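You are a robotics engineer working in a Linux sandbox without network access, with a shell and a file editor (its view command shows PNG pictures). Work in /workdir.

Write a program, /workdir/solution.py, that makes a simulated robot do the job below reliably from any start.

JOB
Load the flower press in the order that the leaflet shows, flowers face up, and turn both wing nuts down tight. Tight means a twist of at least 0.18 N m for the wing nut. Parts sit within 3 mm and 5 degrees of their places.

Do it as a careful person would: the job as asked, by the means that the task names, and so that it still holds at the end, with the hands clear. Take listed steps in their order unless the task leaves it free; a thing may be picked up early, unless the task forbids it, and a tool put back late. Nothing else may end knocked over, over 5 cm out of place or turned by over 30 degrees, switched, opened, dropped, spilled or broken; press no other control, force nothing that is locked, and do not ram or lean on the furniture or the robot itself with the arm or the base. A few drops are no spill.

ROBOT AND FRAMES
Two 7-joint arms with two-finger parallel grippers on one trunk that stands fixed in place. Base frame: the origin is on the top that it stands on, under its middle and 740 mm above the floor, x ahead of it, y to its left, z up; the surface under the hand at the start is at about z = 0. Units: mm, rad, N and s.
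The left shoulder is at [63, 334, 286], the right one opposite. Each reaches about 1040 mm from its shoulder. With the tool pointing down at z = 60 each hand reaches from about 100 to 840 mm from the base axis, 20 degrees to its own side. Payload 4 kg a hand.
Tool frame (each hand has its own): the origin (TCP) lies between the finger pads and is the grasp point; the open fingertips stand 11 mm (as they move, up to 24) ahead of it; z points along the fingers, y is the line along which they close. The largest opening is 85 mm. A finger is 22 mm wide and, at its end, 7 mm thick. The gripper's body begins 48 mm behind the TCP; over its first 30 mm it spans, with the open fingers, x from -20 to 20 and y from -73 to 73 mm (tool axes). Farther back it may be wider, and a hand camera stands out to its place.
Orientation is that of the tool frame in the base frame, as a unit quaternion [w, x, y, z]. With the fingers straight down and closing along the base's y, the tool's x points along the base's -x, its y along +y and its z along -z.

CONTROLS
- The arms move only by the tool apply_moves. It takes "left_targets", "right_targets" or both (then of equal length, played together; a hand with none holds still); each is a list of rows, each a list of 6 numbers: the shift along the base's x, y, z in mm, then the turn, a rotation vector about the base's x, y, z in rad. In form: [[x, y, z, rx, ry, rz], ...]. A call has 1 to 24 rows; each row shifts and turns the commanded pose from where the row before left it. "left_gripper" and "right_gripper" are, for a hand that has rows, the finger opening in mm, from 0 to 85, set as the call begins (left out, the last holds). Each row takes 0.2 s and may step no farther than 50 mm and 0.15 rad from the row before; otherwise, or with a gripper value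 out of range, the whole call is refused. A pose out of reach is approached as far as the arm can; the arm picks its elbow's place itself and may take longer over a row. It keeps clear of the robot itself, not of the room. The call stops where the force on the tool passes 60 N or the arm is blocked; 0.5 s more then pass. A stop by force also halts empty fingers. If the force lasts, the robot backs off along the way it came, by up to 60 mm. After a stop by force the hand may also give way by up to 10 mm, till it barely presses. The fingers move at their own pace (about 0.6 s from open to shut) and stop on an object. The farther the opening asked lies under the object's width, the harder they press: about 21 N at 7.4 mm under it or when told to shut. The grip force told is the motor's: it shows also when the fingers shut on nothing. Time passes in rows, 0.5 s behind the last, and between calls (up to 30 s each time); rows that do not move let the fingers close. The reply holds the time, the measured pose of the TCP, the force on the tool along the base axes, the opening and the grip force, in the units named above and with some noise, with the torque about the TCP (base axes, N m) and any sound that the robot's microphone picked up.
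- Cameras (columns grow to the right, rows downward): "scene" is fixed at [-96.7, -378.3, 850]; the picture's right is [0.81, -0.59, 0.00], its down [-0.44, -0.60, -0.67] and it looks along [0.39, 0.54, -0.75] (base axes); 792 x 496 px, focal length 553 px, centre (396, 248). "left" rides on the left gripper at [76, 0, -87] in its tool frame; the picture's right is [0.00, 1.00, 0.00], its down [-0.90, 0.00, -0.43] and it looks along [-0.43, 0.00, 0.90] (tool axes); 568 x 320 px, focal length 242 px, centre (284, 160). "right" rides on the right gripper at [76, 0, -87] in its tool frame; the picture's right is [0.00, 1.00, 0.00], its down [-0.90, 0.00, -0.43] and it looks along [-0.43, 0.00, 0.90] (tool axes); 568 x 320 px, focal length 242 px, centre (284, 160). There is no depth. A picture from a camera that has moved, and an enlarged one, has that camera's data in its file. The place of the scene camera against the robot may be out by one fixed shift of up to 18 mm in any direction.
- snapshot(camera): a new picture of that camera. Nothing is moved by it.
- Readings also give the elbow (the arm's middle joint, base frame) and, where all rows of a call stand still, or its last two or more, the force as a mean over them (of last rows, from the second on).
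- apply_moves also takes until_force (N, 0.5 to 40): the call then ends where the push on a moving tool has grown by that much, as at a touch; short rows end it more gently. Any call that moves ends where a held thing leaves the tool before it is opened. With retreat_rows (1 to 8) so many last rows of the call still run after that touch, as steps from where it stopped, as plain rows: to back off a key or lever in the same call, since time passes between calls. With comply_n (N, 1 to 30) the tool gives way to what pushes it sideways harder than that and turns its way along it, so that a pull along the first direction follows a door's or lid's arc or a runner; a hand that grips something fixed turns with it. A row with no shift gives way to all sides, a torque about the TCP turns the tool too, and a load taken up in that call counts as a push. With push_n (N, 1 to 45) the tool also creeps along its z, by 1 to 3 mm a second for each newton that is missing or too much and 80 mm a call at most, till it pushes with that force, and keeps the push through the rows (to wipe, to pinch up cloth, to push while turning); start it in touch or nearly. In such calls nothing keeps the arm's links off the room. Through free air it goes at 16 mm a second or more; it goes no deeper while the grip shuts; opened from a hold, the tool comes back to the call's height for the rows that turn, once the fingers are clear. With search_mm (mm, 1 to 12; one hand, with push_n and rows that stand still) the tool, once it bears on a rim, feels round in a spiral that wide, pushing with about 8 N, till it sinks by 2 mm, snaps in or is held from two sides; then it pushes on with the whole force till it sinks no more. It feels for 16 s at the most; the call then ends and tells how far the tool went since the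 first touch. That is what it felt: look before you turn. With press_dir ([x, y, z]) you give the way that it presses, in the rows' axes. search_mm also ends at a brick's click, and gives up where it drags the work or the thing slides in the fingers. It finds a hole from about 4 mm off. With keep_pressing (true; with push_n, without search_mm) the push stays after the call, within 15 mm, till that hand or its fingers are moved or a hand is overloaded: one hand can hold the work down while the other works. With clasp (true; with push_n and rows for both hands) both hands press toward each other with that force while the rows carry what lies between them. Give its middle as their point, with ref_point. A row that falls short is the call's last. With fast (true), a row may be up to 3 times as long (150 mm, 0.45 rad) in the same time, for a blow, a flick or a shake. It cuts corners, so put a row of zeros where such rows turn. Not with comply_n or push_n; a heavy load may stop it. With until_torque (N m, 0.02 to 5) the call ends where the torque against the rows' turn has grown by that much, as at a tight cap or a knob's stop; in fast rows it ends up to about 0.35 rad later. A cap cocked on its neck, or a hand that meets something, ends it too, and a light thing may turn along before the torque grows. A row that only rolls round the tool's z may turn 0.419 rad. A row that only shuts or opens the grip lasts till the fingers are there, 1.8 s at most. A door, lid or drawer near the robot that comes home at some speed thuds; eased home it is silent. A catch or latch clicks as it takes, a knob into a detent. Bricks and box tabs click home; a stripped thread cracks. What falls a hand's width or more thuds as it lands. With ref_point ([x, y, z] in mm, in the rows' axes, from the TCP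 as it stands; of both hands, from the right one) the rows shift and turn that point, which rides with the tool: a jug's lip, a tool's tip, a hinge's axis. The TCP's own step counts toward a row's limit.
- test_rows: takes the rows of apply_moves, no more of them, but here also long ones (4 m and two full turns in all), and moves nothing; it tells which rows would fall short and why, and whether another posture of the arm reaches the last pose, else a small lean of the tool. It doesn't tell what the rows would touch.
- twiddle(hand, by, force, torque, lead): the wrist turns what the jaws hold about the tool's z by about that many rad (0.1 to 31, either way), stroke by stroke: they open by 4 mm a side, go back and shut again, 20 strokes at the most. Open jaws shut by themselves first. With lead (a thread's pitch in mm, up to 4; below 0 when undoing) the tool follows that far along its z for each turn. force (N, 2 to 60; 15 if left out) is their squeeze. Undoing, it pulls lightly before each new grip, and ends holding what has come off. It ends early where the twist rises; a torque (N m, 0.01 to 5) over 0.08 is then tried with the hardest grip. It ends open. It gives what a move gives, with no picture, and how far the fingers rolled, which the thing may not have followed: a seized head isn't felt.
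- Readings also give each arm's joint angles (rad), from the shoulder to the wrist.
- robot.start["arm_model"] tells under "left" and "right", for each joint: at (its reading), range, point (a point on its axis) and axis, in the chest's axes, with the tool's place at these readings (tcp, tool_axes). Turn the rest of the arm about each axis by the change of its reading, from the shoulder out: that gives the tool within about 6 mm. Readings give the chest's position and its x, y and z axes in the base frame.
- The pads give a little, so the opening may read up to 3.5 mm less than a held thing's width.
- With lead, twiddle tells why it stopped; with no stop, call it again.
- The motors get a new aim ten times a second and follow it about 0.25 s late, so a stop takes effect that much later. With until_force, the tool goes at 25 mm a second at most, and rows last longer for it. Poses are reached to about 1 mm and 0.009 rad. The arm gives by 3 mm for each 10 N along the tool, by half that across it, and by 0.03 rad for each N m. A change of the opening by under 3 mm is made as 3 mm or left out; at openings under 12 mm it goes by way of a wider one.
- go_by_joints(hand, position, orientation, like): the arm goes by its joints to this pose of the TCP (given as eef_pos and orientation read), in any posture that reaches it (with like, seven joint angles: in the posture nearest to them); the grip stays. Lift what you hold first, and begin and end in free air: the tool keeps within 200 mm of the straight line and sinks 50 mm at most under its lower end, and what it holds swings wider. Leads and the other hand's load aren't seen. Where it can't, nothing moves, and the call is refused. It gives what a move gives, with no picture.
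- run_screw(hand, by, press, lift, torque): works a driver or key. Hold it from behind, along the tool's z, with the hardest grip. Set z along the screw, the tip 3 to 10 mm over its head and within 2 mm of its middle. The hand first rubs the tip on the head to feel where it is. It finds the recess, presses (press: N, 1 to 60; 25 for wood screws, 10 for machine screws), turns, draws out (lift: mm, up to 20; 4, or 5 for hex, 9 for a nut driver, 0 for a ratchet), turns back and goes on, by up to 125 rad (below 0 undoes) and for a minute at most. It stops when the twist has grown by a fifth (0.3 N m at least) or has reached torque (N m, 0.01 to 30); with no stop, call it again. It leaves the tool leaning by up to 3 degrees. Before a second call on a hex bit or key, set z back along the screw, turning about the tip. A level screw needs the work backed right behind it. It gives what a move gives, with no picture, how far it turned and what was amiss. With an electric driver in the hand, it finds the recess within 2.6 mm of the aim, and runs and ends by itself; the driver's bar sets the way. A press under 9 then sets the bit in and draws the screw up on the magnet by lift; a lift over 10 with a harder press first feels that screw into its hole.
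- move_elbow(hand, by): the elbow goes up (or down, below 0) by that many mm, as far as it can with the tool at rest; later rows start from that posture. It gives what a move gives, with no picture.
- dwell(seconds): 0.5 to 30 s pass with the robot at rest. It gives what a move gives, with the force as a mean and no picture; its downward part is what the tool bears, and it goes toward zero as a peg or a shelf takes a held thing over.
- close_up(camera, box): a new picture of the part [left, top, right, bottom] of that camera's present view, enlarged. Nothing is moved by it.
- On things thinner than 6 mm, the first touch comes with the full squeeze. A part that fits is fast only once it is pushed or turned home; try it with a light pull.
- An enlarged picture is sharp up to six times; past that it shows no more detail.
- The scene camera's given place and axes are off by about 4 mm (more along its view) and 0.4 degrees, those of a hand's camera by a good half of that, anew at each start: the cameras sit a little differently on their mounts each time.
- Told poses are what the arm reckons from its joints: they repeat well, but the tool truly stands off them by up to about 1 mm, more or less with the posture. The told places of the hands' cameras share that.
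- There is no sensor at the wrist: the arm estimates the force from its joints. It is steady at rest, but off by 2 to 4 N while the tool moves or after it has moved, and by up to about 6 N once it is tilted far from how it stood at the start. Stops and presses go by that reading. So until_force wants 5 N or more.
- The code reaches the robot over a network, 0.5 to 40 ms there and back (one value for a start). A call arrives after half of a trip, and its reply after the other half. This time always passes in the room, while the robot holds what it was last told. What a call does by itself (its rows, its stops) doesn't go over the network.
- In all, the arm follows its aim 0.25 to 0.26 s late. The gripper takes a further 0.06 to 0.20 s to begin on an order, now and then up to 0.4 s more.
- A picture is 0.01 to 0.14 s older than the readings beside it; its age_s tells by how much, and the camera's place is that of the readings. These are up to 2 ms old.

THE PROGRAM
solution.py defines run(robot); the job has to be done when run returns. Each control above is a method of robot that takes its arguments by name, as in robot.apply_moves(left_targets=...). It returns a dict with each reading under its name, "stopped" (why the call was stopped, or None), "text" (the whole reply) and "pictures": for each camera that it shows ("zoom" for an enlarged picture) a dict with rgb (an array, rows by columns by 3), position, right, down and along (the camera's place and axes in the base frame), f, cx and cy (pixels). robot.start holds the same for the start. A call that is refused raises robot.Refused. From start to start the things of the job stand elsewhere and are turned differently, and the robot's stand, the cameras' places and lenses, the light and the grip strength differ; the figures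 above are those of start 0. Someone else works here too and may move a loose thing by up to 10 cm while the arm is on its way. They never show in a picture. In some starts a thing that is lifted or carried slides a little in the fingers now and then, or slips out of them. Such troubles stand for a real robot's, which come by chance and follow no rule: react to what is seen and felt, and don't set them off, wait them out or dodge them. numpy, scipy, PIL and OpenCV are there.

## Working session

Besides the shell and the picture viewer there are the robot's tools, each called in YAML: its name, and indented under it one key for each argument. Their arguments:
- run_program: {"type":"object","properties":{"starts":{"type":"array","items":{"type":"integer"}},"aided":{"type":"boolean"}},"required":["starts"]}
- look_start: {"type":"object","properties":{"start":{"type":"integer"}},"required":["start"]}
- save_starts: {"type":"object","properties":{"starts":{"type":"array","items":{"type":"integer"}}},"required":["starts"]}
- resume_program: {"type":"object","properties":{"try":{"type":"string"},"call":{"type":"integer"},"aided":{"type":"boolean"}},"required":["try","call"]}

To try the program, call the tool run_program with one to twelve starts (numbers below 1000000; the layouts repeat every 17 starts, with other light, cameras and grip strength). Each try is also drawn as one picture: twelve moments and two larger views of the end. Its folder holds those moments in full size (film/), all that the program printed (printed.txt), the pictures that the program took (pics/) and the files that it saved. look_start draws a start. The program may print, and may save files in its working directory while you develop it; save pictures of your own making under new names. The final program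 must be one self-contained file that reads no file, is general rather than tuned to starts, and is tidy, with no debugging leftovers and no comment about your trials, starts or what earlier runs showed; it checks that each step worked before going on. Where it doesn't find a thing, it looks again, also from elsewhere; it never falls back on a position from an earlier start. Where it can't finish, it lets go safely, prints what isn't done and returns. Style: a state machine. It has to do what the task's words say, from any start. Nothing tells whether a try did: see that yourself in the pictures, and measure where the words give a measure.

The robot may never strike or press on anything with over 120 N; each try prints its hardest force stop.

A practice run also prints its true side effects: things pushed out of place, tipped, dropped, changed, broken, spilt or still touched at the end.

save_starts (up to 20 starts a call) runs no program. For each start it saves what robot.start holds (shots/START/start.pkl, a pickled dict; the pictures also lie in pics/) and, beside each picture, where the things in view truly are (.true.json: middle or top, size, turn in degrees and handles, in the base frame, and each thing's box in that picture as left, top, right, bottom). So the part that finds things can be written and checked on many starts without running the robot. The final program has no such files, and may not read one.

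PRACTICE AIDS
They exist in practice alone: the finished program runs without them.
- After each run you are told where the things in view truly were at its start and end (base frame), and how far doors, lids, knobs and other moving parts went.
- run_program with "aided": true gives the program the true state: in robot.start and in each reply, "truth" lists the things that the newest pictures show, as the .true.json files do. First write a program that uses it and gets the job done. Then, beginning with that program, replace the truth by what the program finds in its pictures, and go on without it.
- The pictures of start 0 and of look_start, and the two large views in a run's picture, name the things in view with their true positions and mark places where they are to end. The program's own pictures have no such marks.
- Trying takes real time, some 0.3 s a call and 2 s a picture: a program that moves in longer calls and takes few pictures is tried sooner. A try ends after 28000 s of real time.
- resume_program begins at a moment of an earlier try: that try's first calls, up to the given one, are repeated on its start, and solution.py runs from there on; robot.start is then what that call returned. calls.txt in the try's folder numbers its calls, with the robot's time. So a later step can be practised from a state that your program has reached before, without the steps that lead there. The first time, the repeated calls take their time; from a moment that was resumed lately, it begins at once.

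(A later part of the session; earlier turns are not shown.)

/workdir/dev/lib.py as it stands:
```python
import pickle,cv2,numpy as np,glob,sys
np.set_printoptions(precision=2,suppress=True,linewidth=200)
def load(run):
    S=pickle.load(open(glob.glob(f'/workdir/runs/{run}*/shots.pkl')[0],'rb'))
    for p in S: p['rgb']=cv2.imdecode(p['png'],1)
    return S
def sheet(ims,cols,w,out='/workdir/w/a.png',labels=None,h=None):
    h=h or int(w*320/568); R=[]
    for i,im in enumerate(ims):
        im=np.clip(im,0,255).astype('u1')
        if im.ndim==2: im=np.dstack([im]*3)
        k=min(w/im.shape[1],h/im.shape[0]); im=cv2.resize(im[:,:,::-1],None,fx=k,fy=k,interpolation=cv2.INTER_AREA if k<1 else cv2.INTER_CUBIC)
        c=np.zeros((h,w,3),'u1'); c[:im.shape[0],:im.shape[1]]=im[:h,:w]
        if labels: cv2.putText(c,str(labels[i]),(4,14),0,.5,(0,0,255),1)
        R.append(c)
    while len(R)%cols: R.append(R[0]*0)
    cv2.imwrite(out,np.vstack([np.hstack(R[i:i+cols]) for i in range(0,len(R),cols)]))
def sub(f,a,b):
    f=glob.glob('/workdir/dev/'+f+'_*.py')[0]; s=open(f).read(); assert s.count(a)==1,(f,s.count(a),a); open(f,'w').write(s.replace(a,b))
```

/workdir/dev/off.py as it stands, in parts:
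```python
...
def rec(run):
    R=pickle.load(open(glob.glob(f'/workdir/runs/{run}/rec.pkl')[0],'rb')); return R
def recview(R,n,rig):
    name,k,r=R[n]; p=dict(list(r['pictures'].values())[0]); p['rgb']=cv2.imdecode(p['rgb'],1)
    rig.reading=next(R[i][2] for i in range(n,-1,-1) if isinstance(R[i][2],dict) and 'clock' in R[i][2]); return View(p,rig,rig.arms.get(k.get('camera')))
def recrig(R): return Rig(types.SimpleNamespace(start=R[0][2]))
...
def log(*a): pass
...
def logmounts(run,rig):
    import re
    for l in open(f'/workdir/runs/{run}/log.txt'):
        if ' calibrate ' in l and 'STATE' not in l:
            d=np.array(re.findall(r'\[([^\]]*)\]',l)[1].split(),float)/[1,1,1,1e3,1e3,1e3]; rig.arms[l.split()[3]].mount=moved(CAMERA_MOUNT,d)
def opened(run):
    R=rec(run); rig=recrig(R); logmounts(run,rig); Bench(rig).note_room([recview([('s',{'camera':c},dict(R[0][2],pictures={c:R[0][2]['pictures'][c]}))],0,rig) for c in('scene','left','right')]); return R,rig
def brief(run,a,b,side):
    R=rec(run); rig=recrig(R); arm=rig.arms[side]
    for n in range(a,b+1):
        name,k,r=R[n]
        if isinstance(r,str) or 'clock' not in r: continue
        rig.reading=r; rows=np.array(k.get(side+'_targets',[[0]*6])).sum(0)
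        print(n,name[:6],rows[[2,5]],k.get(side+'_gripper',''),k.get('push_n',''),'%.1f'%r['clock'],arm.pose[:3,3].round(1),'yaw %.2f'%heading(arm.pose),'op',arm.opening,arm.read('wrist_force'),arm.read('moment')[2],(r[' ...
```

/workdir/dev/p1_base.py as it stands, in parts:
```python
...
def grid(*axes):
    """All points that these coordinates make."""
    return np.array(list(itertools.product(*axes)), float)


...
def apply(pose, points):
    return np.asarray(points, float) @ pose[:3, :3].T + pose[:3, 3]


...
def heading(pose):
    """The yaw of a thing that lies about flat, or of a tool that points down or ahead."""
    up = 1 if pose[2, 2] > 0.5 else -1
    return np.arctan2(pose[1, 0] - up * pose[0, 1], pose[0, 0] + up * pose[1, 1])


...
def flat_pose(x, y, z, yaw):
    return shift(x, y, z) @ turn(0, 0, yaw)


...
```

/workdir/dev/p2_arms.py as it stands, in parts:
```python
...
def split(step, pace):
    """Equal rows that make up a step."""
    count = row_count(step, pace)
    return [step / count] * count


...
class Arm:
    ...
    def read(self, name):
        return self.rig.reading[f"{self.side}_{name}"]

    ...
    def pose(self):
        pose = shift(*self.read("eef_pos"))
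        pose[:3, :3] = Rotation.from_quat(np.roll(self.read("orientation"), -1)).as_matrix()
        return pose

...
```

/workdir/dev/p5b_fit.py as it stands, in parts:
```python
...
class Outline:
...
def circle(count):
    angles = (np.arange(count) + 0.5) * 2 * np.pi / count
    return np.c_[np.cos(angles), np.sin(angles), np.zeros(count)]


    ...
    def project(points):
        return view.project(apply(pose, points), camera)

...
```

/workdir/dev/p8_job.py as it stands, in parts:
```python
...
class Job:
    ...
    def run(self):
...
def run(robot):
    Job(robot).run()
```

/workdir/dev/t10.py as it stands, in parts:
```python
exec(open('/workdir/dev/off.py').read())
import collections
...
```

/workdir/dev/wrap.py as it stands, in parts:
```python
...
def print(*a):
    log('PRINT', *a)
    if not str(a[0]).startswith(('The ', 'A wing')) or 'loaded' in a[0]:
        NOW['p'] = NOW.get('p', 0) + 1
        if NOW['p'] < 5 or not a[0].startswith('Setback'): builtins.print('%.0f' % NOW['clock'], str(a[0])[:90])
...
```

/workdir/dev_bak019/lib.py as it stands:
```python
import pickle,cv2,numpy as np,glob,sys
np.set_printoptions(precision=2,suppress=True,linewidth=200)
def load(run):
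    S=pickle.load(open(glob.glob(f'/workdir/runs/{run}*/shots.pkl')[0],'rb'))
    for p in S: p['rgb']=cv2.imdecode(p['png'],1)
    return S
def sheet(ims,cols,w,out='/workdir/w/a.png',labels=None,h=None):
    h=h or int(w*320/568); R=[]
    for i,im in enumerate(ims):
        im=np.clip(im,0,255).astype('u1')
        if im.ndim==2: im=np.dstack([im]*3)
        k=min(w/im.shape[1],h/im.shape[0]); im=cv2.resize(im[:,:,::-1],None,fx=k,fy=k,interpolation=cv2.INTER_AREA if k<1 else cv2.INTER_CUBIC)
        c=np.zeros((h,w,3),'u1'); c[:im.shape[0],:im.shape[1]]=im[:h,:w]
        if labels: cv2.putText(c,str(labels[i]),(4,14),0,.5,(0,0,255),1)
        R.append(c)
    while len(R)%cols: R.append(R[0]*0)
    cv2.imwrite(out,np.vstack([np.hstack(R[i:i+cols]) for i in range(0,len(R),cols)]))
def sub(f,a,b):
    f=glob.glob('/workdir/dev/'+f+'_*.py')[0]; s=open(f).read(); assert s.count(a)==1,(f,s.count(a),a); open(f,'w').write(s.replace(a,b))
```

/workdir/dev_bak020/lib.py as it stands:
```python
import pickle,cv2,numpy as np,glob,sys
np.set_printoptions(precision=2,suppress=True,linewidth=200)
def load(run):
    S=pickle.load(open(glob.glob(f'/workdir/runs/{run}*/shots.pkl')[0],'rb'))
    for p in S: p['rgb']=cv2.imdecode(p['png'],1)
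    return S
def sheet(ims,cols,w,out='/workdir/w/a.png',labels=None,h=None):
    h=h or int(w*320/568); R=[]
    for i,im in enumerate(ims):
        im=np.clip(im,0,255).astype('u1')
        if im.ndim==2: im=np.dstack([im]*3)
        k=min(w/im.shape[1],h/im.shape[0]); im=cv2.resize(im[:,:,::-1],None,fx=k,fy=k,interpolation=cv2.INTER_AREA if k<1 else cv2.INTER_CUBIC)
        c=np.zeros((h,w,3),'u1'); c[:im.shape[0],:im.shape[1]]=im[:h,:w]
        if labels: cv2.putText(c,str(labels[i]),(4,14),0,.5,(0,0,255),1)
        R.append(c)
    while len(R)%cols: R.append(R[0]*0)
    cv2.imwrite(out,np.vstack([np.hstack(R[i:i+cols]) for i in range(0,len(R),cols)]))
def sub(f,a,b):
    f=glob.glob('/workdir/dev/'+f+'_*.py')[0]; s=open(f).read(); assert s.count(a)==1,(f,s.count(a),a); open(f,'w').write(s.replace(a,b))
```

run_program:
  starts: [0,15,4,1,6,8,10,13]

```text
start 0: the program ran to its end; ended at 791 s after 666 calls; force stops 0; side effects: none; picture: runs/021_start0/film.png
truly, at the start (base frame, mm): press base middle [193.0, 173.0, 30.0], turned 134.0 degrees; vent card middle [383.0, -128.0, 14.0], turned -67.0 degrees; violet blotter middle [176.0, 389.0, 14.0], turned -58.0 degrees; felt pad middle [324.0, 484.0, 14.0], turned -58.0 degrees; daisy blotter middle [302.0, -163.0, 14.0], turned -67.0 degrees; vent card middle [250.0, 437.0, 14.0], turned -58.0 degrees; top board middle [477.0, -197.0, 26.0], turned -87.0 degrees; wing nut middle [128.0, 93.0, 11.0], turned -70.0 degrees; wing nut middle [249.0, 1.0, 11.0], turned -29.0 degrees; slatted rest middle [383.0, -128.0, 6.0], turned -67.0 degrees; flower press leaflet middle [607.0, 185.0, 133.0], turned -82.0 degrees; slatted rest middle [250.0, 437.0, 6.0], turned -58.0 degrees
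truly, at the end (base frame, mm): press base middle [185.0, 164.0, 30.0], turned 136.0 degrees; vent card middle [187.0, 163.0, 18.0], turned -44.0 degrees; violet blotter middle [184.0, 164.0, 22.0], turned -44.0 degrees; felt pad middle [186.0, 163.0, 26.0], turned -44.0 degrees; daisy blotter middle [186.0, 165.0, 30.0], turned -44.0 degrees; vent card middle [191.0, 231.0, 13.0], turned -44.0 degrees; top board middle [477.0, -197.0, 26.0], turned -87.0 degrees; wing nut middle [128.0, 93.0, 11.0], turned -70.0 degrees; wing nut middle [249.0, 1.0, 11.0], turned -29.0 degrees
156 Setback: the right hand stopped in row 5 (right hand): the held thing left the tool
331 Setback: the right hand stopped in row 5 (right hand): the held thing left the tool
394 Setback: the fingers did not close on the vent card as they should
459 Setback: the fingers did not close on the vent card as they should
785 Giving up: 'examine' keeps failing.
791 Not done: the vent card is not in the press; the top board is not in the press; a wing nut

start 15: the program ran to its end; ended at 895 s after 757 calls; force stops 0; side effects: none; picture: runs/021_start15/film.png
truly, at the start (base frame, mm): press base middle [124.0, 59.0, 30.0], turned -41.0 degrees; vent card middle [372.0, -157.0, 14.0], turned -101.0 degrees; violet blotter middle [214.0, 379.0, 14.0], turned -57.0 degrees; felt pad middle [362.0, 474.0, 14.0], turned -57.0 degrees; daisy blotter middle [286.0, -142.0, 14.0], turned -100.0 degrees; vent card middle [288.0, 426.0, 14.0], turned -57.0 degrees; top board middle [449.0, -168.0, 29.0], turned 67.0 degrees; wing nut middle [204.0, 125.0, 11.0], turned 107.0 degrees; wing nut middle [264.0, 60.0, 11.0], turned -39.0 degrees; slatted rest middle [373.0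, -158.0, 6.0], turned -100.0 degrees; flower press leaflet middle [615.0, 200.0, 133.0], turned -79.0 degrees; slatted rest middle [288.0, 426.0, 6.0], turned -57.0 degrees
truly, at the end (base frame, mm): press base middle [121.0, 51.0, 30.0], turned -42.0 degrees; vent card middle [120.0, 50.0, 18.0], turned -42.0 degrees; violet blotter middle [120.0, 51.0, 22.0], turned -42.0 degrees; felt pad middle [121.0, 50.0, 26.0], turned -43.0 degrees; daisy blotter middle [120.0, 50.0, 30.0], turned 138.0 degrees; vent card middle [118.0, 231.0, 27.0], turned -1.0 degrees; top board middle [449.0, -168.0, 29.0], turned 67.0 degrees; wing nut middle [204.0, 125.0, 11.0], turned 107.0 degrees; wing nut middle [264.0, 60.0, 11.0], turned -39.0 degrees
131 Setback: the vent card does not lie well in the fingers
184 Setback: the vent card does not lie well in the fingers
296 Setback: the right hand stopped in row 2 (right hand): the held thing left the tool
535 Setback: the right hand stopped in row 7 (right hand): the held thing left the tool
894 Giving up: 'choose' keeps failing.
894 Not done: the vent card is not in the press; the top board is not in the press; a wing nut

start 4: the program ran to its end; ended at 1207 s after 1126 calls; force stops 0; side effects: none; picture: runs/021_start4/film.png
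truly, at the start (base frame, mm): press base middle [377.0, -30.0, 30.0], turned -79.0 degrees; vent card middle [423.0, -334.0, 14.0], turned -60.0 degrees; violet blotter middle [178.0, 197.0, 14.0], turned -60.0 degrees; felt pad middle [331.0, 284.0, 14.0], turned -60.0 degrees; daisy blotter middle [347.0, -378.0, 14.0], turned -60.0 degrees; vent card middle [254.0, 240.0, 14.0], turned -60.0 degrees; top board middle [475.0, -272.0, 29.0], turned 134.0 degrees; wing nut middle [230.0, -144.0, 11.0], turned 113.0 degrees; wing nut middle [296.0, -221.0, 11.0], turned 47.0 degrees; flower press leaflet middle [650.0, 23.0, 133.0], turned -79.0 degrees; slatted rest middle [423.0, -334.0, 6.0], turned -60.0 degrees; slatted rest middle [254.0, 240.0, 6.0], turned -60.0 degrees
truly, at the end (base frame, mm): press base middle [371.0, -30.0, 30.0], turned -88.0 degrees; vent card middle [371.0, -30.0, 18.0], turned -88.0 degrees; violet blotter middle [371.0, -29.0, 22.0], turned -88.0 degrees; felt pad middle [371.0, -30.0, 26.0], turned -88.0 degrees; top board middle [370.0, -30.0, 53.0], turned 92.0 degrees; wing nut middle [373.0, -110.0, 58.0], turned 180.0 degrees; wing nut middle [369.0, 50.0, 58.0], turned 97.0 degrees; pink letter middle [235.0, 645.0, 42.0], turned -73.0 degrees; teal letter middle [172.0, 551.0, 42.0], turned -83.0 degrees; wooden bird middle [331.0, 623.0, 22.0], turned -67.0 degrees; purple letter middle [145.0, 638.0, 42.0], turned -76.0 degrees
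711 Setback: the left hand falls short by 10 mm
746 Setback: the left hand has no way there: it found no way there; nothing moved
1207 The press is loaded and both wing nuts are tight.

start 1: the program ran to its end; ended at 1216 s after 1208 calls; force stops 0; side effects: none; picture: runs/021_start1/film.png
truly, at the start (base frame, mm): press base middle [341.0, 76.0, 30.0], turned -79.0 degrees; vent card middle [428.0, -191.0, 14.0], turned -82.0 degrees; violet blotter middle [231.0, 371.0, 14.0], turned -78.0 degrees; felt pad middle [403.0, 407.0, 14.0], turned -78.0 degrees; daisy blotter middle [341.0, -202.0, 14.0], turned -82.0 degrees; vent card middle [317.0, 389.0, 14.0], turned -78.0 degrees; top board middle [565.0, -227.0, 28.0], turned -62.0 degrees; wing nut middle [179.0, 150.0, 11.0], turned 164.0 degrees; wing nut middle [277.0, -60.0, 11.0], turned -40.0 degrees; flower press leaflet middle [615.0, 129.0, 133.0], turned -79.0 degrees; slatted rest middle [317.0, 389.0, 6.0], turned -78.0 degrees; slatted rest middle [428.0, -191.0, 6.0], turned -82.0 degrees
truly, at the end (base frame, mm): press base middle [330.0, 72.0, 30.0], turned -86.0 degrees; vent card middle [329.0, 72.0, 18.0], turned -86.0 degrees; violet blotter middle [329.0, 72.0, 22.0], turned -86.0 degrees; felt pad middle [329.0, 72.0, 26.0], turned 94.0 degrees; top board middle [330.0, 73.0, 53.0], turned -86.0 degrees; wing nut middle [335.0, -8.0, 58.0], turned 102.0 degrees; wing nut middle [324.0, 152.0, 58.0], turned 105.0 degrees; teal letter middle [137.0, 657.0, 42.0], turned -83.0 degrees; wooden bird middle [296.0, 729.0, 22.0], turned -67.0 degrees
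777 Setback: the fingers did not close on the wing nut as they should
1216 The press is loaded and both wing nuts are tight.

start 6: the program ran to its end; ended at 1197 s after 1129 calls; force stops 0; side effects: none; picture: runs/021_start6/film.png
truly, at the start (base frame, mm): press base middle [341.0, 76.0, 30.0], turned -79.0 degrees; vent card middle [255.0, -182.0, 14.0], turned -79.0 degrees; violet blotter middle [247.0, 374.0, 14.0], turned -80.0 degrees; felt pad middle [421.0, 405.0, 14.0], turned -80.0 degrees; daisy blotter middle [169.0, -199.0, 14.0], turned -79.0 degrees; vent card middle [334.0, 389.0, 14.0], turned -80.0 degrees; top board middle [350.0, -239.0, 27.0], turned 99.0 degrees; wing nut middle [177.0, 121.0, 11.0], turned -67.0 degrees; wing nut middle [202.0, -9.0, 11.0], turned 82.0 degrees; flower press leaflet middle [615.0, 129.0, 133.0], turned -79.0 degrees; slatted rest middle [255.0, -182.0, 6.0], turned -79.0 degrees; slatted rest middle [334.0, 389.0, 6.0], turned -80.0 degrees
truly, at the end (base frame, mm): press base middle [336.0, 77.0, 30.0], turned -84.0 degrees; vent card middle [336.0, 78.0, 18.0], turned -84.0 degrees; violet blotter middle [337.0, 76.0, 22.0], turned -84.0 degrees; felt pad middle [336.0, 77.0, 26.0], turned 96.0 degrees; daisy blotter middle [336.0, 77.0, 30.0], turned -84.0 degrees; vent card middle [337.0, 78.0, 34.0], turned -84.0 degrees; top board middle [335.0, 77.0, 53.0], turned -84.0 degrees; wing nut middle [327.0, 157.0, 58.0], turned -71.0 degrees; wing nut middle [344.0, -2.0, 58.0], turned -175.0 degrees
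1196 The press is loaded and both wing nuts are tight.

start 8: the program ran to its end; ended at 1111 s after 1111 calls; force stops 0; side effects: none; picture: runs/021_start8/film.png
truly, at the start (base frame, mm): press base middle [377.0, -30.0, 30.0], turned -79.0 degrees; vent card middle [415.0, -331.0, 14.0], turned -69.0 degrees; violet blotter middle [183.0, 211.0, 14.0], turned -58.0 degrees; felt pad middle [331.0, 305.0, 14.0], turned -58.0 degrees; daisy blotter middle [333.0, -363.0, 14.0], turned -69.0 degrees; vent card middle [257.0, 258.0, 14.0], turned -58.0 degrees; top board middle [521.0, -323.0, 29.0], turned 105.0 degrees; wing nut middle [266.0, -133.0, 11.0], turned 12.0 degrees; wing nut middle [202.0, 38.0, 11.0], turned 134.0 degrees; flower press leaflet middle [650.0, 23.0, 133.0], turned -79.0 degrees; slatted rest middle [415.0, -331.0, 6.0], turned -69.0 degrees
truly, at the end (base frame, mm): press base middle [369.0, -31.0, 30.0], turned -83.0 degrees; vent card middle [369.0, -31.0, 18.0], turned -83.0 degrees; violet blotter middle [369.0, -31.0, 22.0], turned -83.0 degrees; felt pad middle [369.0, -32.0, 26.0], turned -83.0 degrees; daisy blotter middle [369.0, -31.0, 30.0], turned -83.0 degrees; top board middle [369.0, -30.0, 53.0], turned 97.0 degrees; wing nut middle [359.0, 48.0, 58.0], turned 174.0 degrees; wing nut middle [379.0, -110.0, 58.0], turned 89.0 degrees; purple letter middle [145.0, 638.0, 42.0], turned -76.0 degrees
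1111 The press is loaded and both wing nuts are tight.

start 10: the program ran to its end; ended at 1211 s after 1170 calls; force stops 0; side effects: none; picture: runs/021_start10/film.png
truly, at the start (base frame, mm): press base middle [341.0, 146.0, 30.0], turned -79.0 degrees; vent card middle [358.0, -161.0, 14.0], turned -79.0 degrees; violet blotter middle [195.0, 419.0, 14.0], turned -69.0 degrees; felt pad middle [359.0, 482.0, 14.0], turned -69.0 degrees; daisy blotter middle [272.0, -177.0, 14.0], turned -79.0 degrees; vent card middle [277.0, 450.0, 14.0], turned -69.0 degrees; top board middle [432.0, -149.0, 29.0], turned -84.0 degrees; wing nut middle [146.0, -15.0, 11.0], turned 17.0 degrees; wing nut middle [127.0, 187.0, 11.0], turned 49.0 degrees; slatted rest middle [358.0, -161.0, 6.0], turned -79.0 degrees; slatted rest middle [277.0, 450.0, 6.0], turned -69.0 degrees; flower press leaflet middle [615.0, 200.0, 133.0], turned -79.0 degrees; wooden bird middle [295.0, 800.0, 22.0], turned -67.0 degrees
truly, at the end (base frame, mm): press base middle [336.0, 146.0, 30.0], turned -86.0 degrees; vent card middle [335.0, 147.0, 18.0], turned 94.0 degrees; violet blotter middle [335.0, 146.0, 22.0], turned -86.0 degrees; felt pad middle [335.0, 146.0, 26.0], turned 94.0 degrees; top board middle [335.0, 145.0, 53.0], turned -86.0 degrees; wing nut middle [329.0, 225.0, 58.0], turned 125.0 degrees; wing nut middle [342.0, 66.0, 58.0], turned 100.0 degrees
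140 Setback: the violet blotter is not where it seemed to be
285 Setback: the vent card is not where it seemed to be
378 Setback: the wing nut is not where it seemed to be
1211 The press is loaded and both wing nuts are tight.

start 13: the program ran to its end; ended at 1190 s after 1171 calls; force stops 0; side effects: none; picture: runs/021_start13/film.png
truly, at the start (base frame, mm): press base middle [341.0, 76.0, 30.0], turned -79.0 degrees; vent card middle [252.0, -215.0, 14.0], turned -85.0 degrees; violet blotter middle [229.0, 381.0, 14.0], turned -90.0 degrees; felt pad middle [405.0, 382.0, 14.0], turned -90.0 degrees; daisy blotter middle [164.0, -222.0, 14.0], turned -85.0 degrees; vent card middle [317.0, 382.0, 14.0], turned -90.0 degrees; top board middle [350.0, -303.0, 26.0], turned -78.0 degrees; wing nut middle [185.0, 222.0, 11.0], turned -6.0 degrees; wing nut middle [125.0, 79.0, 11.0], turned 40.0 degrees; flower press leaflet middle [615.0, 129.0, 133.0], turned -79.0 degrees; slatted rest middle [317.0, 382.0, 6.0], turned -90.0 degrees; slatted rest middle [252.0, -215.0, 6.0], turned -85.0 degrees
truly, at the end (base frame, mm): press base middle [338.0, 62.0, 30.0], turned -82.0 degrees; vent card middle [339.0, 62.0, 34.0], turned -83.0 degrees; violet blotter middle [338.0, 62.0, 22.0], turned -83.0 degrees; felt pad middle [339.0, 62.0, 26.0], turned 97.0 degrees; daisy blotter middle [338.0, 61.0, 30.0], turned -83.0 degrees; vent card middle [339.0, 61.0, 18.0], turned -82.0 degrees; top board middle [339.0, 62.0, 53.0], turned -82.0 degrees; wing nut middle [328.0, 141.0, 58.0], turned 97.0 degrees; wing nut middle [349.0, -18.0, 58.0], turned 76.0 degrees; wooden bird middle [296.0, 729.0, 22.0], turned -67.0 degrees
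219 Setback: the left hand stopped in row 1 (left hand): the held thing left the tool
297 Setback: the left hand stopped in row 1 (left hand): the held thing left the tool
1190 The press is loaded and both wing nuts are tight.
```

```bash
cd /workdir; awk '$2>=300 && $2<=560' runs/021_start0/log.txt | grep -v "STATE\|survey\| hold " | cut -c1-125 | head -42; echo; awk '$2>=120 && $2<=620' runs/021_start15/log.txt | grep  "Setback\|choose [a-z]\|STOP\|drag\|handover\|is in the" | cut -c1-125 | head -30;  grep -B2 "does not lie well" runs/021_start15/log.txt | cut -c1-120
```

```text
 266  301 in (0, 0) 0.18 [ 0.09  0.04 49.16 -0.18 -0.41 -0.09] [0.6, -0.1, -1.3]
 268  302 seat -0.41 -5.19 [0.3, 0.0, 0.4]
 271  304 press 0.98 0.51 [192.36 173.2    0.74] 133.46 False False
 271  304 inspect 0.93 True [-0.45  0.58  0.55 -0.   -0.    0.01]
 271  304 PRINT The daisy blotter is in the press.
 271  304 choose vent card [249.42 435.76  10.  ] True 1.49 right 0 0 0.50 68
 282  318 measure vent card 0.96 0.26 [249.61 436.53  12.  ] [121.95   0.  ] True
 282  318 pick 1.21 0 0 0.50 68
 285  321 measure vent card 0.96 0.16 [249.55 436.55  12.  ] [122.06   0.  ] True
 287  324 down 0.01 0.44
 294  331 STOP apply_moves stopped in row 5 (right hand): the held thing left the tool; the commanded pose is now the measure
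 294  331 PRINT Setback: the right hand stopped in row 5 (right hand): the held thing left the tool
 307  346 choose vent card [202.78 245.8   10.  ] True 2.50 right 0 3.14 0 68
 318  361 measure vent card 0.88 0.09 [202.95 246.04  10.63] [133.47  20.38] True
 321  365 STOP apply_moves stopped in row 5 (right hand): the force on the tool changed by as much as was asked; the commande
 322  368 drag [27.2  25.81 -0.  ] [ 28.33  26.71 -10.9 ] [0.9, 1.0, 3.8]
 329  374 measure vent card 0.93 0.09 [203.61 246.62  10.26] [133.4   20.65] True
 332  378 STOP apply_moves stopped in row 5 (right hand): the force on the tool changed by as much as was asked; the commande
 333  381 drag [27.18 25.74 -0.  ] [ 28.06  27.22 -10.83] [1.5, 0.3, 4.9]
 340  387 measure vent card 0.92 0.09 [203.99 246.59  10.47] [133.46  20.05] True
 340  387 pick 5.60 -12 3.14 0 63
 343  390 measure vent card 0.90 0.06 [204.41 247.02   9.61] [133.35  20.56] True
 345  392 down 1.05 1.20
 346  394 STOP apply_moves stopped in row 1 (right hand): the held thing left the tool; the commanded pose is now the measure
 346  394 PRINT Setback: the fingers did not close on the vent card as they should
 355  403 choose vent card [175.42 166.77  10.  ] True 3.91 right 0 3.14 0 68
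 363  416 choose vent card [200.2  242.09  10.  ] True 7.58 right 12 0 0.35 59
 370  423 measure vent card 0.93 0.18 [192.5  234.55  12.92] [134.51  25.6 ] True
 373  427 STOP apply_moves stopped in row 6 (right hand): the force on the tool changed by as much as was asked; the commande
 374  430 drag [25.71 25.3  -0.  ] [ 26.17  24.64 -11.05] [0.7, -0.1, 2.7]
 381  435 measure vent card 0.97 0.17 [194.03 235.73  11.92] [134.46  24.39] True
 384  439 STOP apply_moves stopped in row 5 (right hand): the force on the tool changed by as much as was asked; the commande
 385  442 drag [26.03 25.49 -0.  ] [ 26.71  26.3  -11.09] [0.5, 0.6, 4.6]
 392  448 measure vent card 0.96 0.17 [195.34 236.63  12.04] [134.5   24.07] True
 392  448 pick 8.74 -24 0 0.50 63
 395  450 measure vent card 0.93 0.13 [195.49 236.85  11.3 ] [134.71  23.07] True
 399  455 STOP apply_moves stopped in row 5 (right hand): the force on the tool changed by as much as was asked; the commande
 401  457 spread 5.45
 402  458 STOP apply_moves stopped in row 2 (right hand): the force on the tool changed by as much as was asked; the commande
 402  458 down 5.35 5.70
 403  459 PRINT Setback: the fingers did not close on the vent card as they should
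 414  472 choose vent card [174.67 167.02  10.  ] True 5.30 right -12 3.14 0 68

  97  131 PRINT Setback: the vent card does not lie well in the fingers
 106  150 STOP apply_moves stopped in row 18 (right hand): the force on the tool changed by as much as was asked; the command
 113  155 choose vent card [288.49 425.55  10.  ] True 2.33 right -12 0 0.50 68
 136  184 PRINT Setback: the vent card does not lie well in the fingers
 149  203 choose vent card [ 375.29 -152.92   10.  ] True 2.69 right 0 3.14 0.35 63
 183  236 PRINT The vent card is in the press.
 183  236 choose violet blotter [212.1  376.68  10.  ] True 1.78 right -12 0 0.35 68
 224  274 STOP apply_moves stopped in row 3 (right hand): the force on the tool changed by as much as was asked; the commande
 230  278 STOP apply_moves stopped in row 3 (right hand): the force on the tool changed by as much as was asked; the commande
 237  283 STOP apply_moves stopped in row 3 (right hand): the force on the tool changed by as much as was asked; the commande
 244  289 STOP apply_moves stopped in row 3 (right hand): the force on the tool changed by as much as was asked; the commande
 251  296 STOP apply_moves stopped in row 2 (right hand): the held thing left the tool; the commanded pose is now the measure
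 251  296 PRINT Setback: the right hand stopped in row 2 (right hand): the held thing left the tool
 263  309 choose violet blotter [168.96 236.09  10.  ] True 1.67 right -12 0 0.35 68
 306  354 STOP apply_moves stopped in row 3 (right hand): the force on the tool changed by as much as was asked; the commande
 313  359 STOP apply_moves stopped in row 3 (right hand): the force on the tool changed by as much as was asked; the commande
 325  368 PRINT The violet blotter is in the press.
 325  368 choose felt pad [363.07 473.47  10.  ] True 2.07 left -12 0 0.35 68
 372  422 PRINT The felt pad is in the press.
 372  422 choose daisy blotter [ 289.21 -132.81   10.  ] True 2.00 right 12 3.14 0.35 68
 428  483 STOP apply_moves stopped in row 3 (right hand): the force on the tool changed by as much as was asked; the commande
 435  487 STOP apply_moves stopped in row 3 (right hand): the force on the tool changed by as much as was asked; the commande
 442  492 STOP apply_moves stopped in row 3 (right hand): the force on the tool changed by as much as was asked; the commande
 462  507 PRINT The daisy blotter is in the press.
 462  507 choose vent card [288.89 421.07  10.  ] True 2.51 right -12 0 0.50 68
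 484  535 STOP apply_moves stopped in row 7 (right hand): the held thing left the tool; the commanded pose is now the measure
 484  535 PRINT Setback: the right hand stopped in row 7 (right hand): the held thing left the tool
 493  546 choose vent card [187.75 229.    10.  ] True 1.97 right -12 0 0.35 68
 513  569 PRINT Setback: the vent card does not lie well in the fingers
 515  576 STOP apply_moves stopped in row 18 (right hand): the force on the tool changed by as much as was asked; the command
  95  130 hold 1.00 0.27 0.56 [-0.08 -0.46  0.22 -0.    0.   -0.  ]
  97  131 hold 0.98 0.90 12.40 [ 2.72 -1.79  0.71  0.    0.02  0.11]
  97  131 PRINT Setback: the vent card does not lie well in the fingers
--
 133  180 STATE bring_layer
 136  184 hold 0.82 0.99 23.65 [-6.33 -3.45 -7.06  0.02 -0.17 -0.13]
 136  184 PRINT Setback: the vent card does not lie well in the fingers
--
 511  567 STATE bring_layer
 513  569 hold 1.00 8.00 0.56 [ 0.01 -0.07  0.16 -0.    0.    0.  ]
 513  569 PRINT Setback: the vent card does not lie well in the fingers
```

```bash
cd /workdir && python3 - <<'E'
exec(open('dev/off.py').read())
ims=[];lab=[]
def at(run,t,cam=None):
    R,rig=opened(run); out=[]
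    clock=0
    for n,(a,k,r) in enumerate(R):
        if isinstance(r,dict): clock=r.get('clock',clock)
        if a=='snapshot' and t and clock>=t[0][0] and k['camera']==t[0][1]:
            t.pop(0); ims.append(recview(R,n,rig).rgb); lab.append(f'{run[9:]}:{n} t{clock:.0f}')
at('021_start0',[(332,'scene'),(355,'right'),(600,'scene')])
at('021_start15',[(130,'right'),(183,'right'),(536,'scene'),(536,'left'),(560,'left'),(600,'right')])
sheet(ims,3,480,labels=lab)
E
```

```text
(no output)
```

View /workdir/w/a.png

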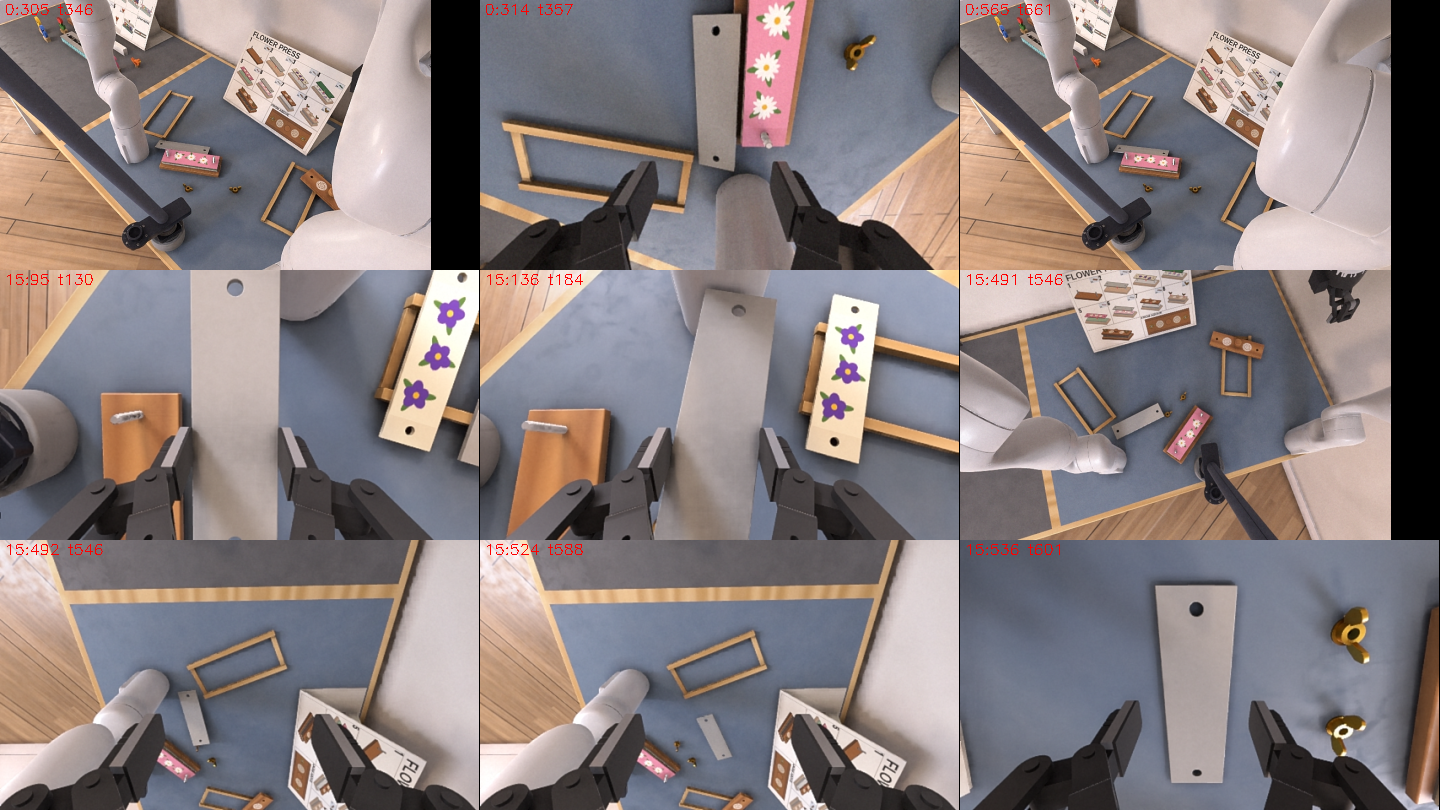

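```bash
cd /workdir && cat > dev/losses.py <<'E'
exec(open('/workdir/dev/off.py').read())
for run in sys.argv[1:]:
    R=rec(run); rig=recrig(R); L=open(f'/workdir/runs/{run}/log.txt').read().split('\n')
    for l in L:
        if 'Setback' in l and ('left the' in l or 'lie well' in l):
            n=int(l.split()[0]); ms=[m for m in range(n-12,n+1) if isinstance(R[m][2],dict) and 'clock' in R[m][2] and R[m][0]=='apply_moves']
            side='left' if 'left_targets' in R[ms[-1]][1] else 'right'; arm=rig.arms[side]; out=[]
            for m in ms[-3:]:
                rig.reading=R[m][2]; P=apply(arm.pose,grid(np.linspace(-95,95,9),(-27,27),(20,))); P[:,:2]=apply(flat_pose(*apply(arm.pose,(0,0,15)),heading(arm.pose)),grid(np.linspace(-95,95,9),(-27,0,27),(0,)))[::3,:2].repeat(2,0)*0+P[:,:2]
                col=min(np.linalg.norm(P[:,:2]-a.shoulder[:2],axis=1).min() for a in rig.arms.values())-46
                out.append('%s op%.0f col%.0f F%s'%(arm.pose[:3,3].round().astype(int),arm.opening,col,np.round(arm.read('wrist_force')).astype(int)))
            print(run,l.split()[1],side[0],l[-22:],'|',' > '.join(out))
E
python3 dev/losses.py 021_start0 021_start15 021_start13 020_start0 019_start0 019_start4 019_start11 019_start15 2>&1 | grep -v "op1[45]" | cut -c1-230; grep -B7 "left the tool; " runs/021_start13/log.txt | grep -v STATE | cut -c1-140; awk '$2>=262 && $2<=297' runs/021_start15/log.txt | grep -v STATE| cut -c1-140
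```

```text
021_start0 156 r ld thing left the tool | [186 371 106] op54 col55 F[ 1  0 -1] > [219 306 114] op54 col33 F[ 1  1 -1] > [131 200 115] op0 col5 F[ 0  0 -2]
021_start0 331 r ld thing left the tool | [254 429 107] op54 col144 F[ 1  1 -1] > [219 306 116] op54 col33 F[1 2 0] > [127 196 114] op0 col7 F[ 0  2 -1]
021_start15 131 r ie well in the fingers | [188 176 114] op54 col55 F[ 3 -1  1] > [140 176 115] op54 col30 F[ 3 -1  0] > [180 214 114] op56 col26 F[  6 -12   0]
021_start15 184 r ie well in the fingers | [301 405  30] op54 col170 F[ 0 -1 -1] > [300 405 106] op54 col169 F[ 1 -2  0] > [187 212 114] op57 col43 F[ 8 -2  0]
021_start15 296 r ld thing left the tool | [132  52 113] op54 col154 F[ 2 -3 -1] > [125 189 112] op54 col16 F[ 3 -1  1] > [160 229 112] op0 col7 F[ 1 -1  0]
021_start15 535 r ld thing left the tool | [304 405  31] op54 col164 F[2 1 3] > [304 404 107] op54 col163 F[1 0 0] > [173 221 141] op0 col23 F[ 3 -2  0]
021_start15 569 r ie well in the fingers | [193 219  32] op54 col35 F[1 0 1] > [193 219 120] op54 col34 F[ 2 -3  0] > [183 211 115] op54 col31 F[1 0 1]
021_start15 621 r d has left the fingers | [140  40  83] op54 col162 F[0 0 0] > [140  42  84] op54 col160 F[ 1  0 -1] > [141  42  72] op33 col160 F[ 2 -1  2]
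021_start13 219 l ld thing left the tool | [457  72 111] op54 col345 F[0 0 0] > [342  75 105] op47 col244 F[ 3 -1  1] > [342  75 102] op0 col244 F[0 1 0]
021_start13 297 l ld thing left the tool | [342  80 113] op54 col248 F[0 0 2] > [342  81  92] op54 col247 F[2 0 0] > [342  80  88] op0 col248 F[0 0 0]
020_start0 149 r ld thing left the tool | [194 361 106] op54 col57 F[ 0  1 -1] > [234 290 114] op54 col45 F[0 1 0] > [144 182 114] op0 col27 F[ 0  1 -1]
019_start0 144 r s now the measured one | [192 364 106] op54 col57 F[ 0  1 -1] > [231 294 115] op54 col41 F[ 1  0 -1] > [148 193 115] op0 col18 F[ 0  0 -1]
019_start0 396 r s now the measured one | [258 428 106] op54 col146 F[-1  1 -2] > [215 310 114] op54 col32 F[ 1  2 -1] > [117 195 112] op0 col10 F[ 0  1 -2]
019_start0 857 r s now the measured one | [246 128  74] op16 col163 F[-5 -1 18] > [249 127  69] op50 col168 F[ 1  0 12] > [245 127  70] op47 col164 F[ 0  0 -1]
019_start0 1269 r s now the measured one | [194 296  68] op52 col48 F[ 2 -2 15] > [190 295  70] op48 col44 F[5 2 6] > [186 294  70] op48 col39 F[2 1 0]
019_start15 183 r s now the measured one | [231 352  31] op54 col82 F[ 2 -1  0] > [231 351 107] op54 col82 F[ 1 -2 -1] > [164 202 205] op0 col26 F[ 2 -1  1]
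019_start15 215 r s now the measured one | [129 228  22] op54 col9 F[2 0 0] > [129 227 110] op54 col9 F[1 0 1] > [135 163 113] op0 col38 F[0 0 0]
019_start15 247 r s now the measured one | [174 202  21] op68 col56 F[ 1 -1  1] > [174 202  22] op54 col56 F[-1  0  2] > [174 202 108] op0 col56 F[ 3 -1  1]
019_start15 278 r s now the measured one | [172 191  22] op68 col56 F[2 0 2] > [172 191  22] op54 col56 F[1 1 2] > [172 191 109] op13 col55 F[2 2 0]
019_start15 606 r s now the measured one | [178 165 137] op54 col116 F[ 1  1 -2] > [158 192 153] op55 col26 F[10 -2  0] > [133 191 158] op0 col13 F[ 1 -2  1]
 193  210 down 0.27 0.71
 196  213 hold 1.00 0.17 0.33 [-0.12 -0.23  0.27 -0.    0.   -0.  ]
 198  215 hold 1.00 0.18 0.21 [ 0.01 -0.01  0.11 -0.   -0.   -0.  ]
 200  217 hold 0.98 0.18 0.26 [-0.02  0.05 -0.06 -0.   -0.   -0.  ]
 200  217 press 1.00 0.37 [342.73  74.32   0.25] 101.25 False False
 202  219 STOP apply_moves stopped in row 1 (left hand): the held thing left the tool; the commanded pose is now the measured one
--
 267  288 hold 0.96 0.18 0.68 [ 0.17  0.44  0.49 -0.    0.    0.  ]
 269  290 hold 0.99 0.18 0.36 [-0.02  0.01 -0.05  0.   -0.   -0.  ]
 272  293 hold 0.99 0.18 12.84 [ 0.64  0.05 -7.21  0.   -0.06 -0.  ]
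 272  293 press 0.98 0.47 [342.87  74.78   0.56] 101.21 False False
 275  296 hold 0.91 0.19 1.51 [ 0.49  0.04  1.41 -0.   -0.    0.  ]
 276  297 STOP apply_moves stopped in row 1 (left hand): the held thing left the tool; the commanded pose is now the measured one
 207  262 hold 1.00 0.21 4.14 [ 1.03 -0.12 -0.07 -0.    0.01 -0.04]
 209  263 hold 0.90 0.24 0.71 [-0.71  0.01  0.03 -0.    0.   -0.  ]
 209  263 press 0.97 0.31 [122.38  58.    -0.06] 138.87 False False
 212  265 hold 0.90 0.21 0.29 [ 0.12 -0.04 -0.24  0.   -0.    0.  ]
 217  269 in (0, 0) -0.34 [-0.08  0.03 48.63 -0.15  0.27  0.24] [2.5, -0.4, 0.9]
 218  269 hold 0.92 0.27 10.85 [-0.23 -0.24 -0.16 -0.    0.11  0.01]
 224  274 STOP apply_moves stopped in row 3 (right hand): the force on the tool changed by as much as was asked; the commanded pose now lies
 224  274 in (2, 0) 11.25 [ 0.2   0.23 60.24  0.27  0.08 -0.18] [2.4, -1.5, -0.1]
 225  274 hold 0.95 0.29 0.75 [ 0.02  0.07 -0.22 -0.01 -0.    0.  ]
 230  278 STOP apply_moves stopped in row 3 (right hand): the force on the tool changed by as much as was asked; the commanded pose now lies
 230  278 in (-2, 0) 10.50 [-0.18  0.13 59.54  0.29 -0.31  0.69] [1.8, -1.4, -0.1]
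 231  278 hold 0.89 0.28 0.56 [-0.28  0.01  0.28 -0.01 -0.    0.  ]
 237  283 STOP apply_moves stopped in row 3 (right hand): the force on the tool changed by as much as was asked; the commanded pose now lies
 237  283 in (0, 1.6) 5.47 [-0.15  0.83 54.41  0.11  0.56 -0.17] [4.2, 0.4, 0.5]
 238  283 hold 0.97 0.34 11.69 [-0.11 -0.1  -0.5  -0.01  0.12  0.01]
 244  289 STOP apply_moves stopped in row 3 (right hand): the force on the tool changed by as much as was asked; the commanded pose now lies
 244  289 in (0, -1.6) 9.84 [ 0.38  0.93 58.86  0.15 -0.12 -0.42] [1.1, -0.2, -0.3]
 245  289 hold 0.91 0.34 3.76 [-0.28  0.04  0.25 -0.01 -0.03  0.  ]
 250  294 hold 0.99 0.51 1.61 [ 0.18  0.11  0.35 -0.    0.01  0.  ]
 251  296 STOP apply_moves stopped in row 2 (right hand): the held thing left the tool; the commanded pose is now the measured one
 251  296 PRINT Setback: the right hand stopped in row 2 (right hand): the held thing left the tool
```

```bash
cd /workdir
python3 - <<'E'
exec(open('dev/off.py').read())
ims=[]
for run,n in [('021_start15',95),('021_start15',136),('021_start0',314),('021_start15',492)]:
    R,rig=opened(run); v=recview(R,n,rig); im=v.rgb.copy(); c=rig.arms['left'].shoulder
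    for z in (0,60,120,180):
        for u in v.project(c*(1,1,0)+circle(60)*46+(0,0,z)): cv2.circle(im,tuple(np.int32(u.clip(-99,999))),1,(255,0,0),-1)
    ims.append(im)
R,rig=opened('021_start0'); v=recview(R,314,rig); ims.append(v.rgb[110:290,0:320])
R,rig=opened('021_start15'); v=recview(R,136,rig); ims.append(v.rgb[40:220,330:568])
print(c,rig.arms['right'].shoulder)
sheet(ims,3,480)
E
```

```text
[ 60.  330.  285.9] [  60.  -330.   285.9]
```

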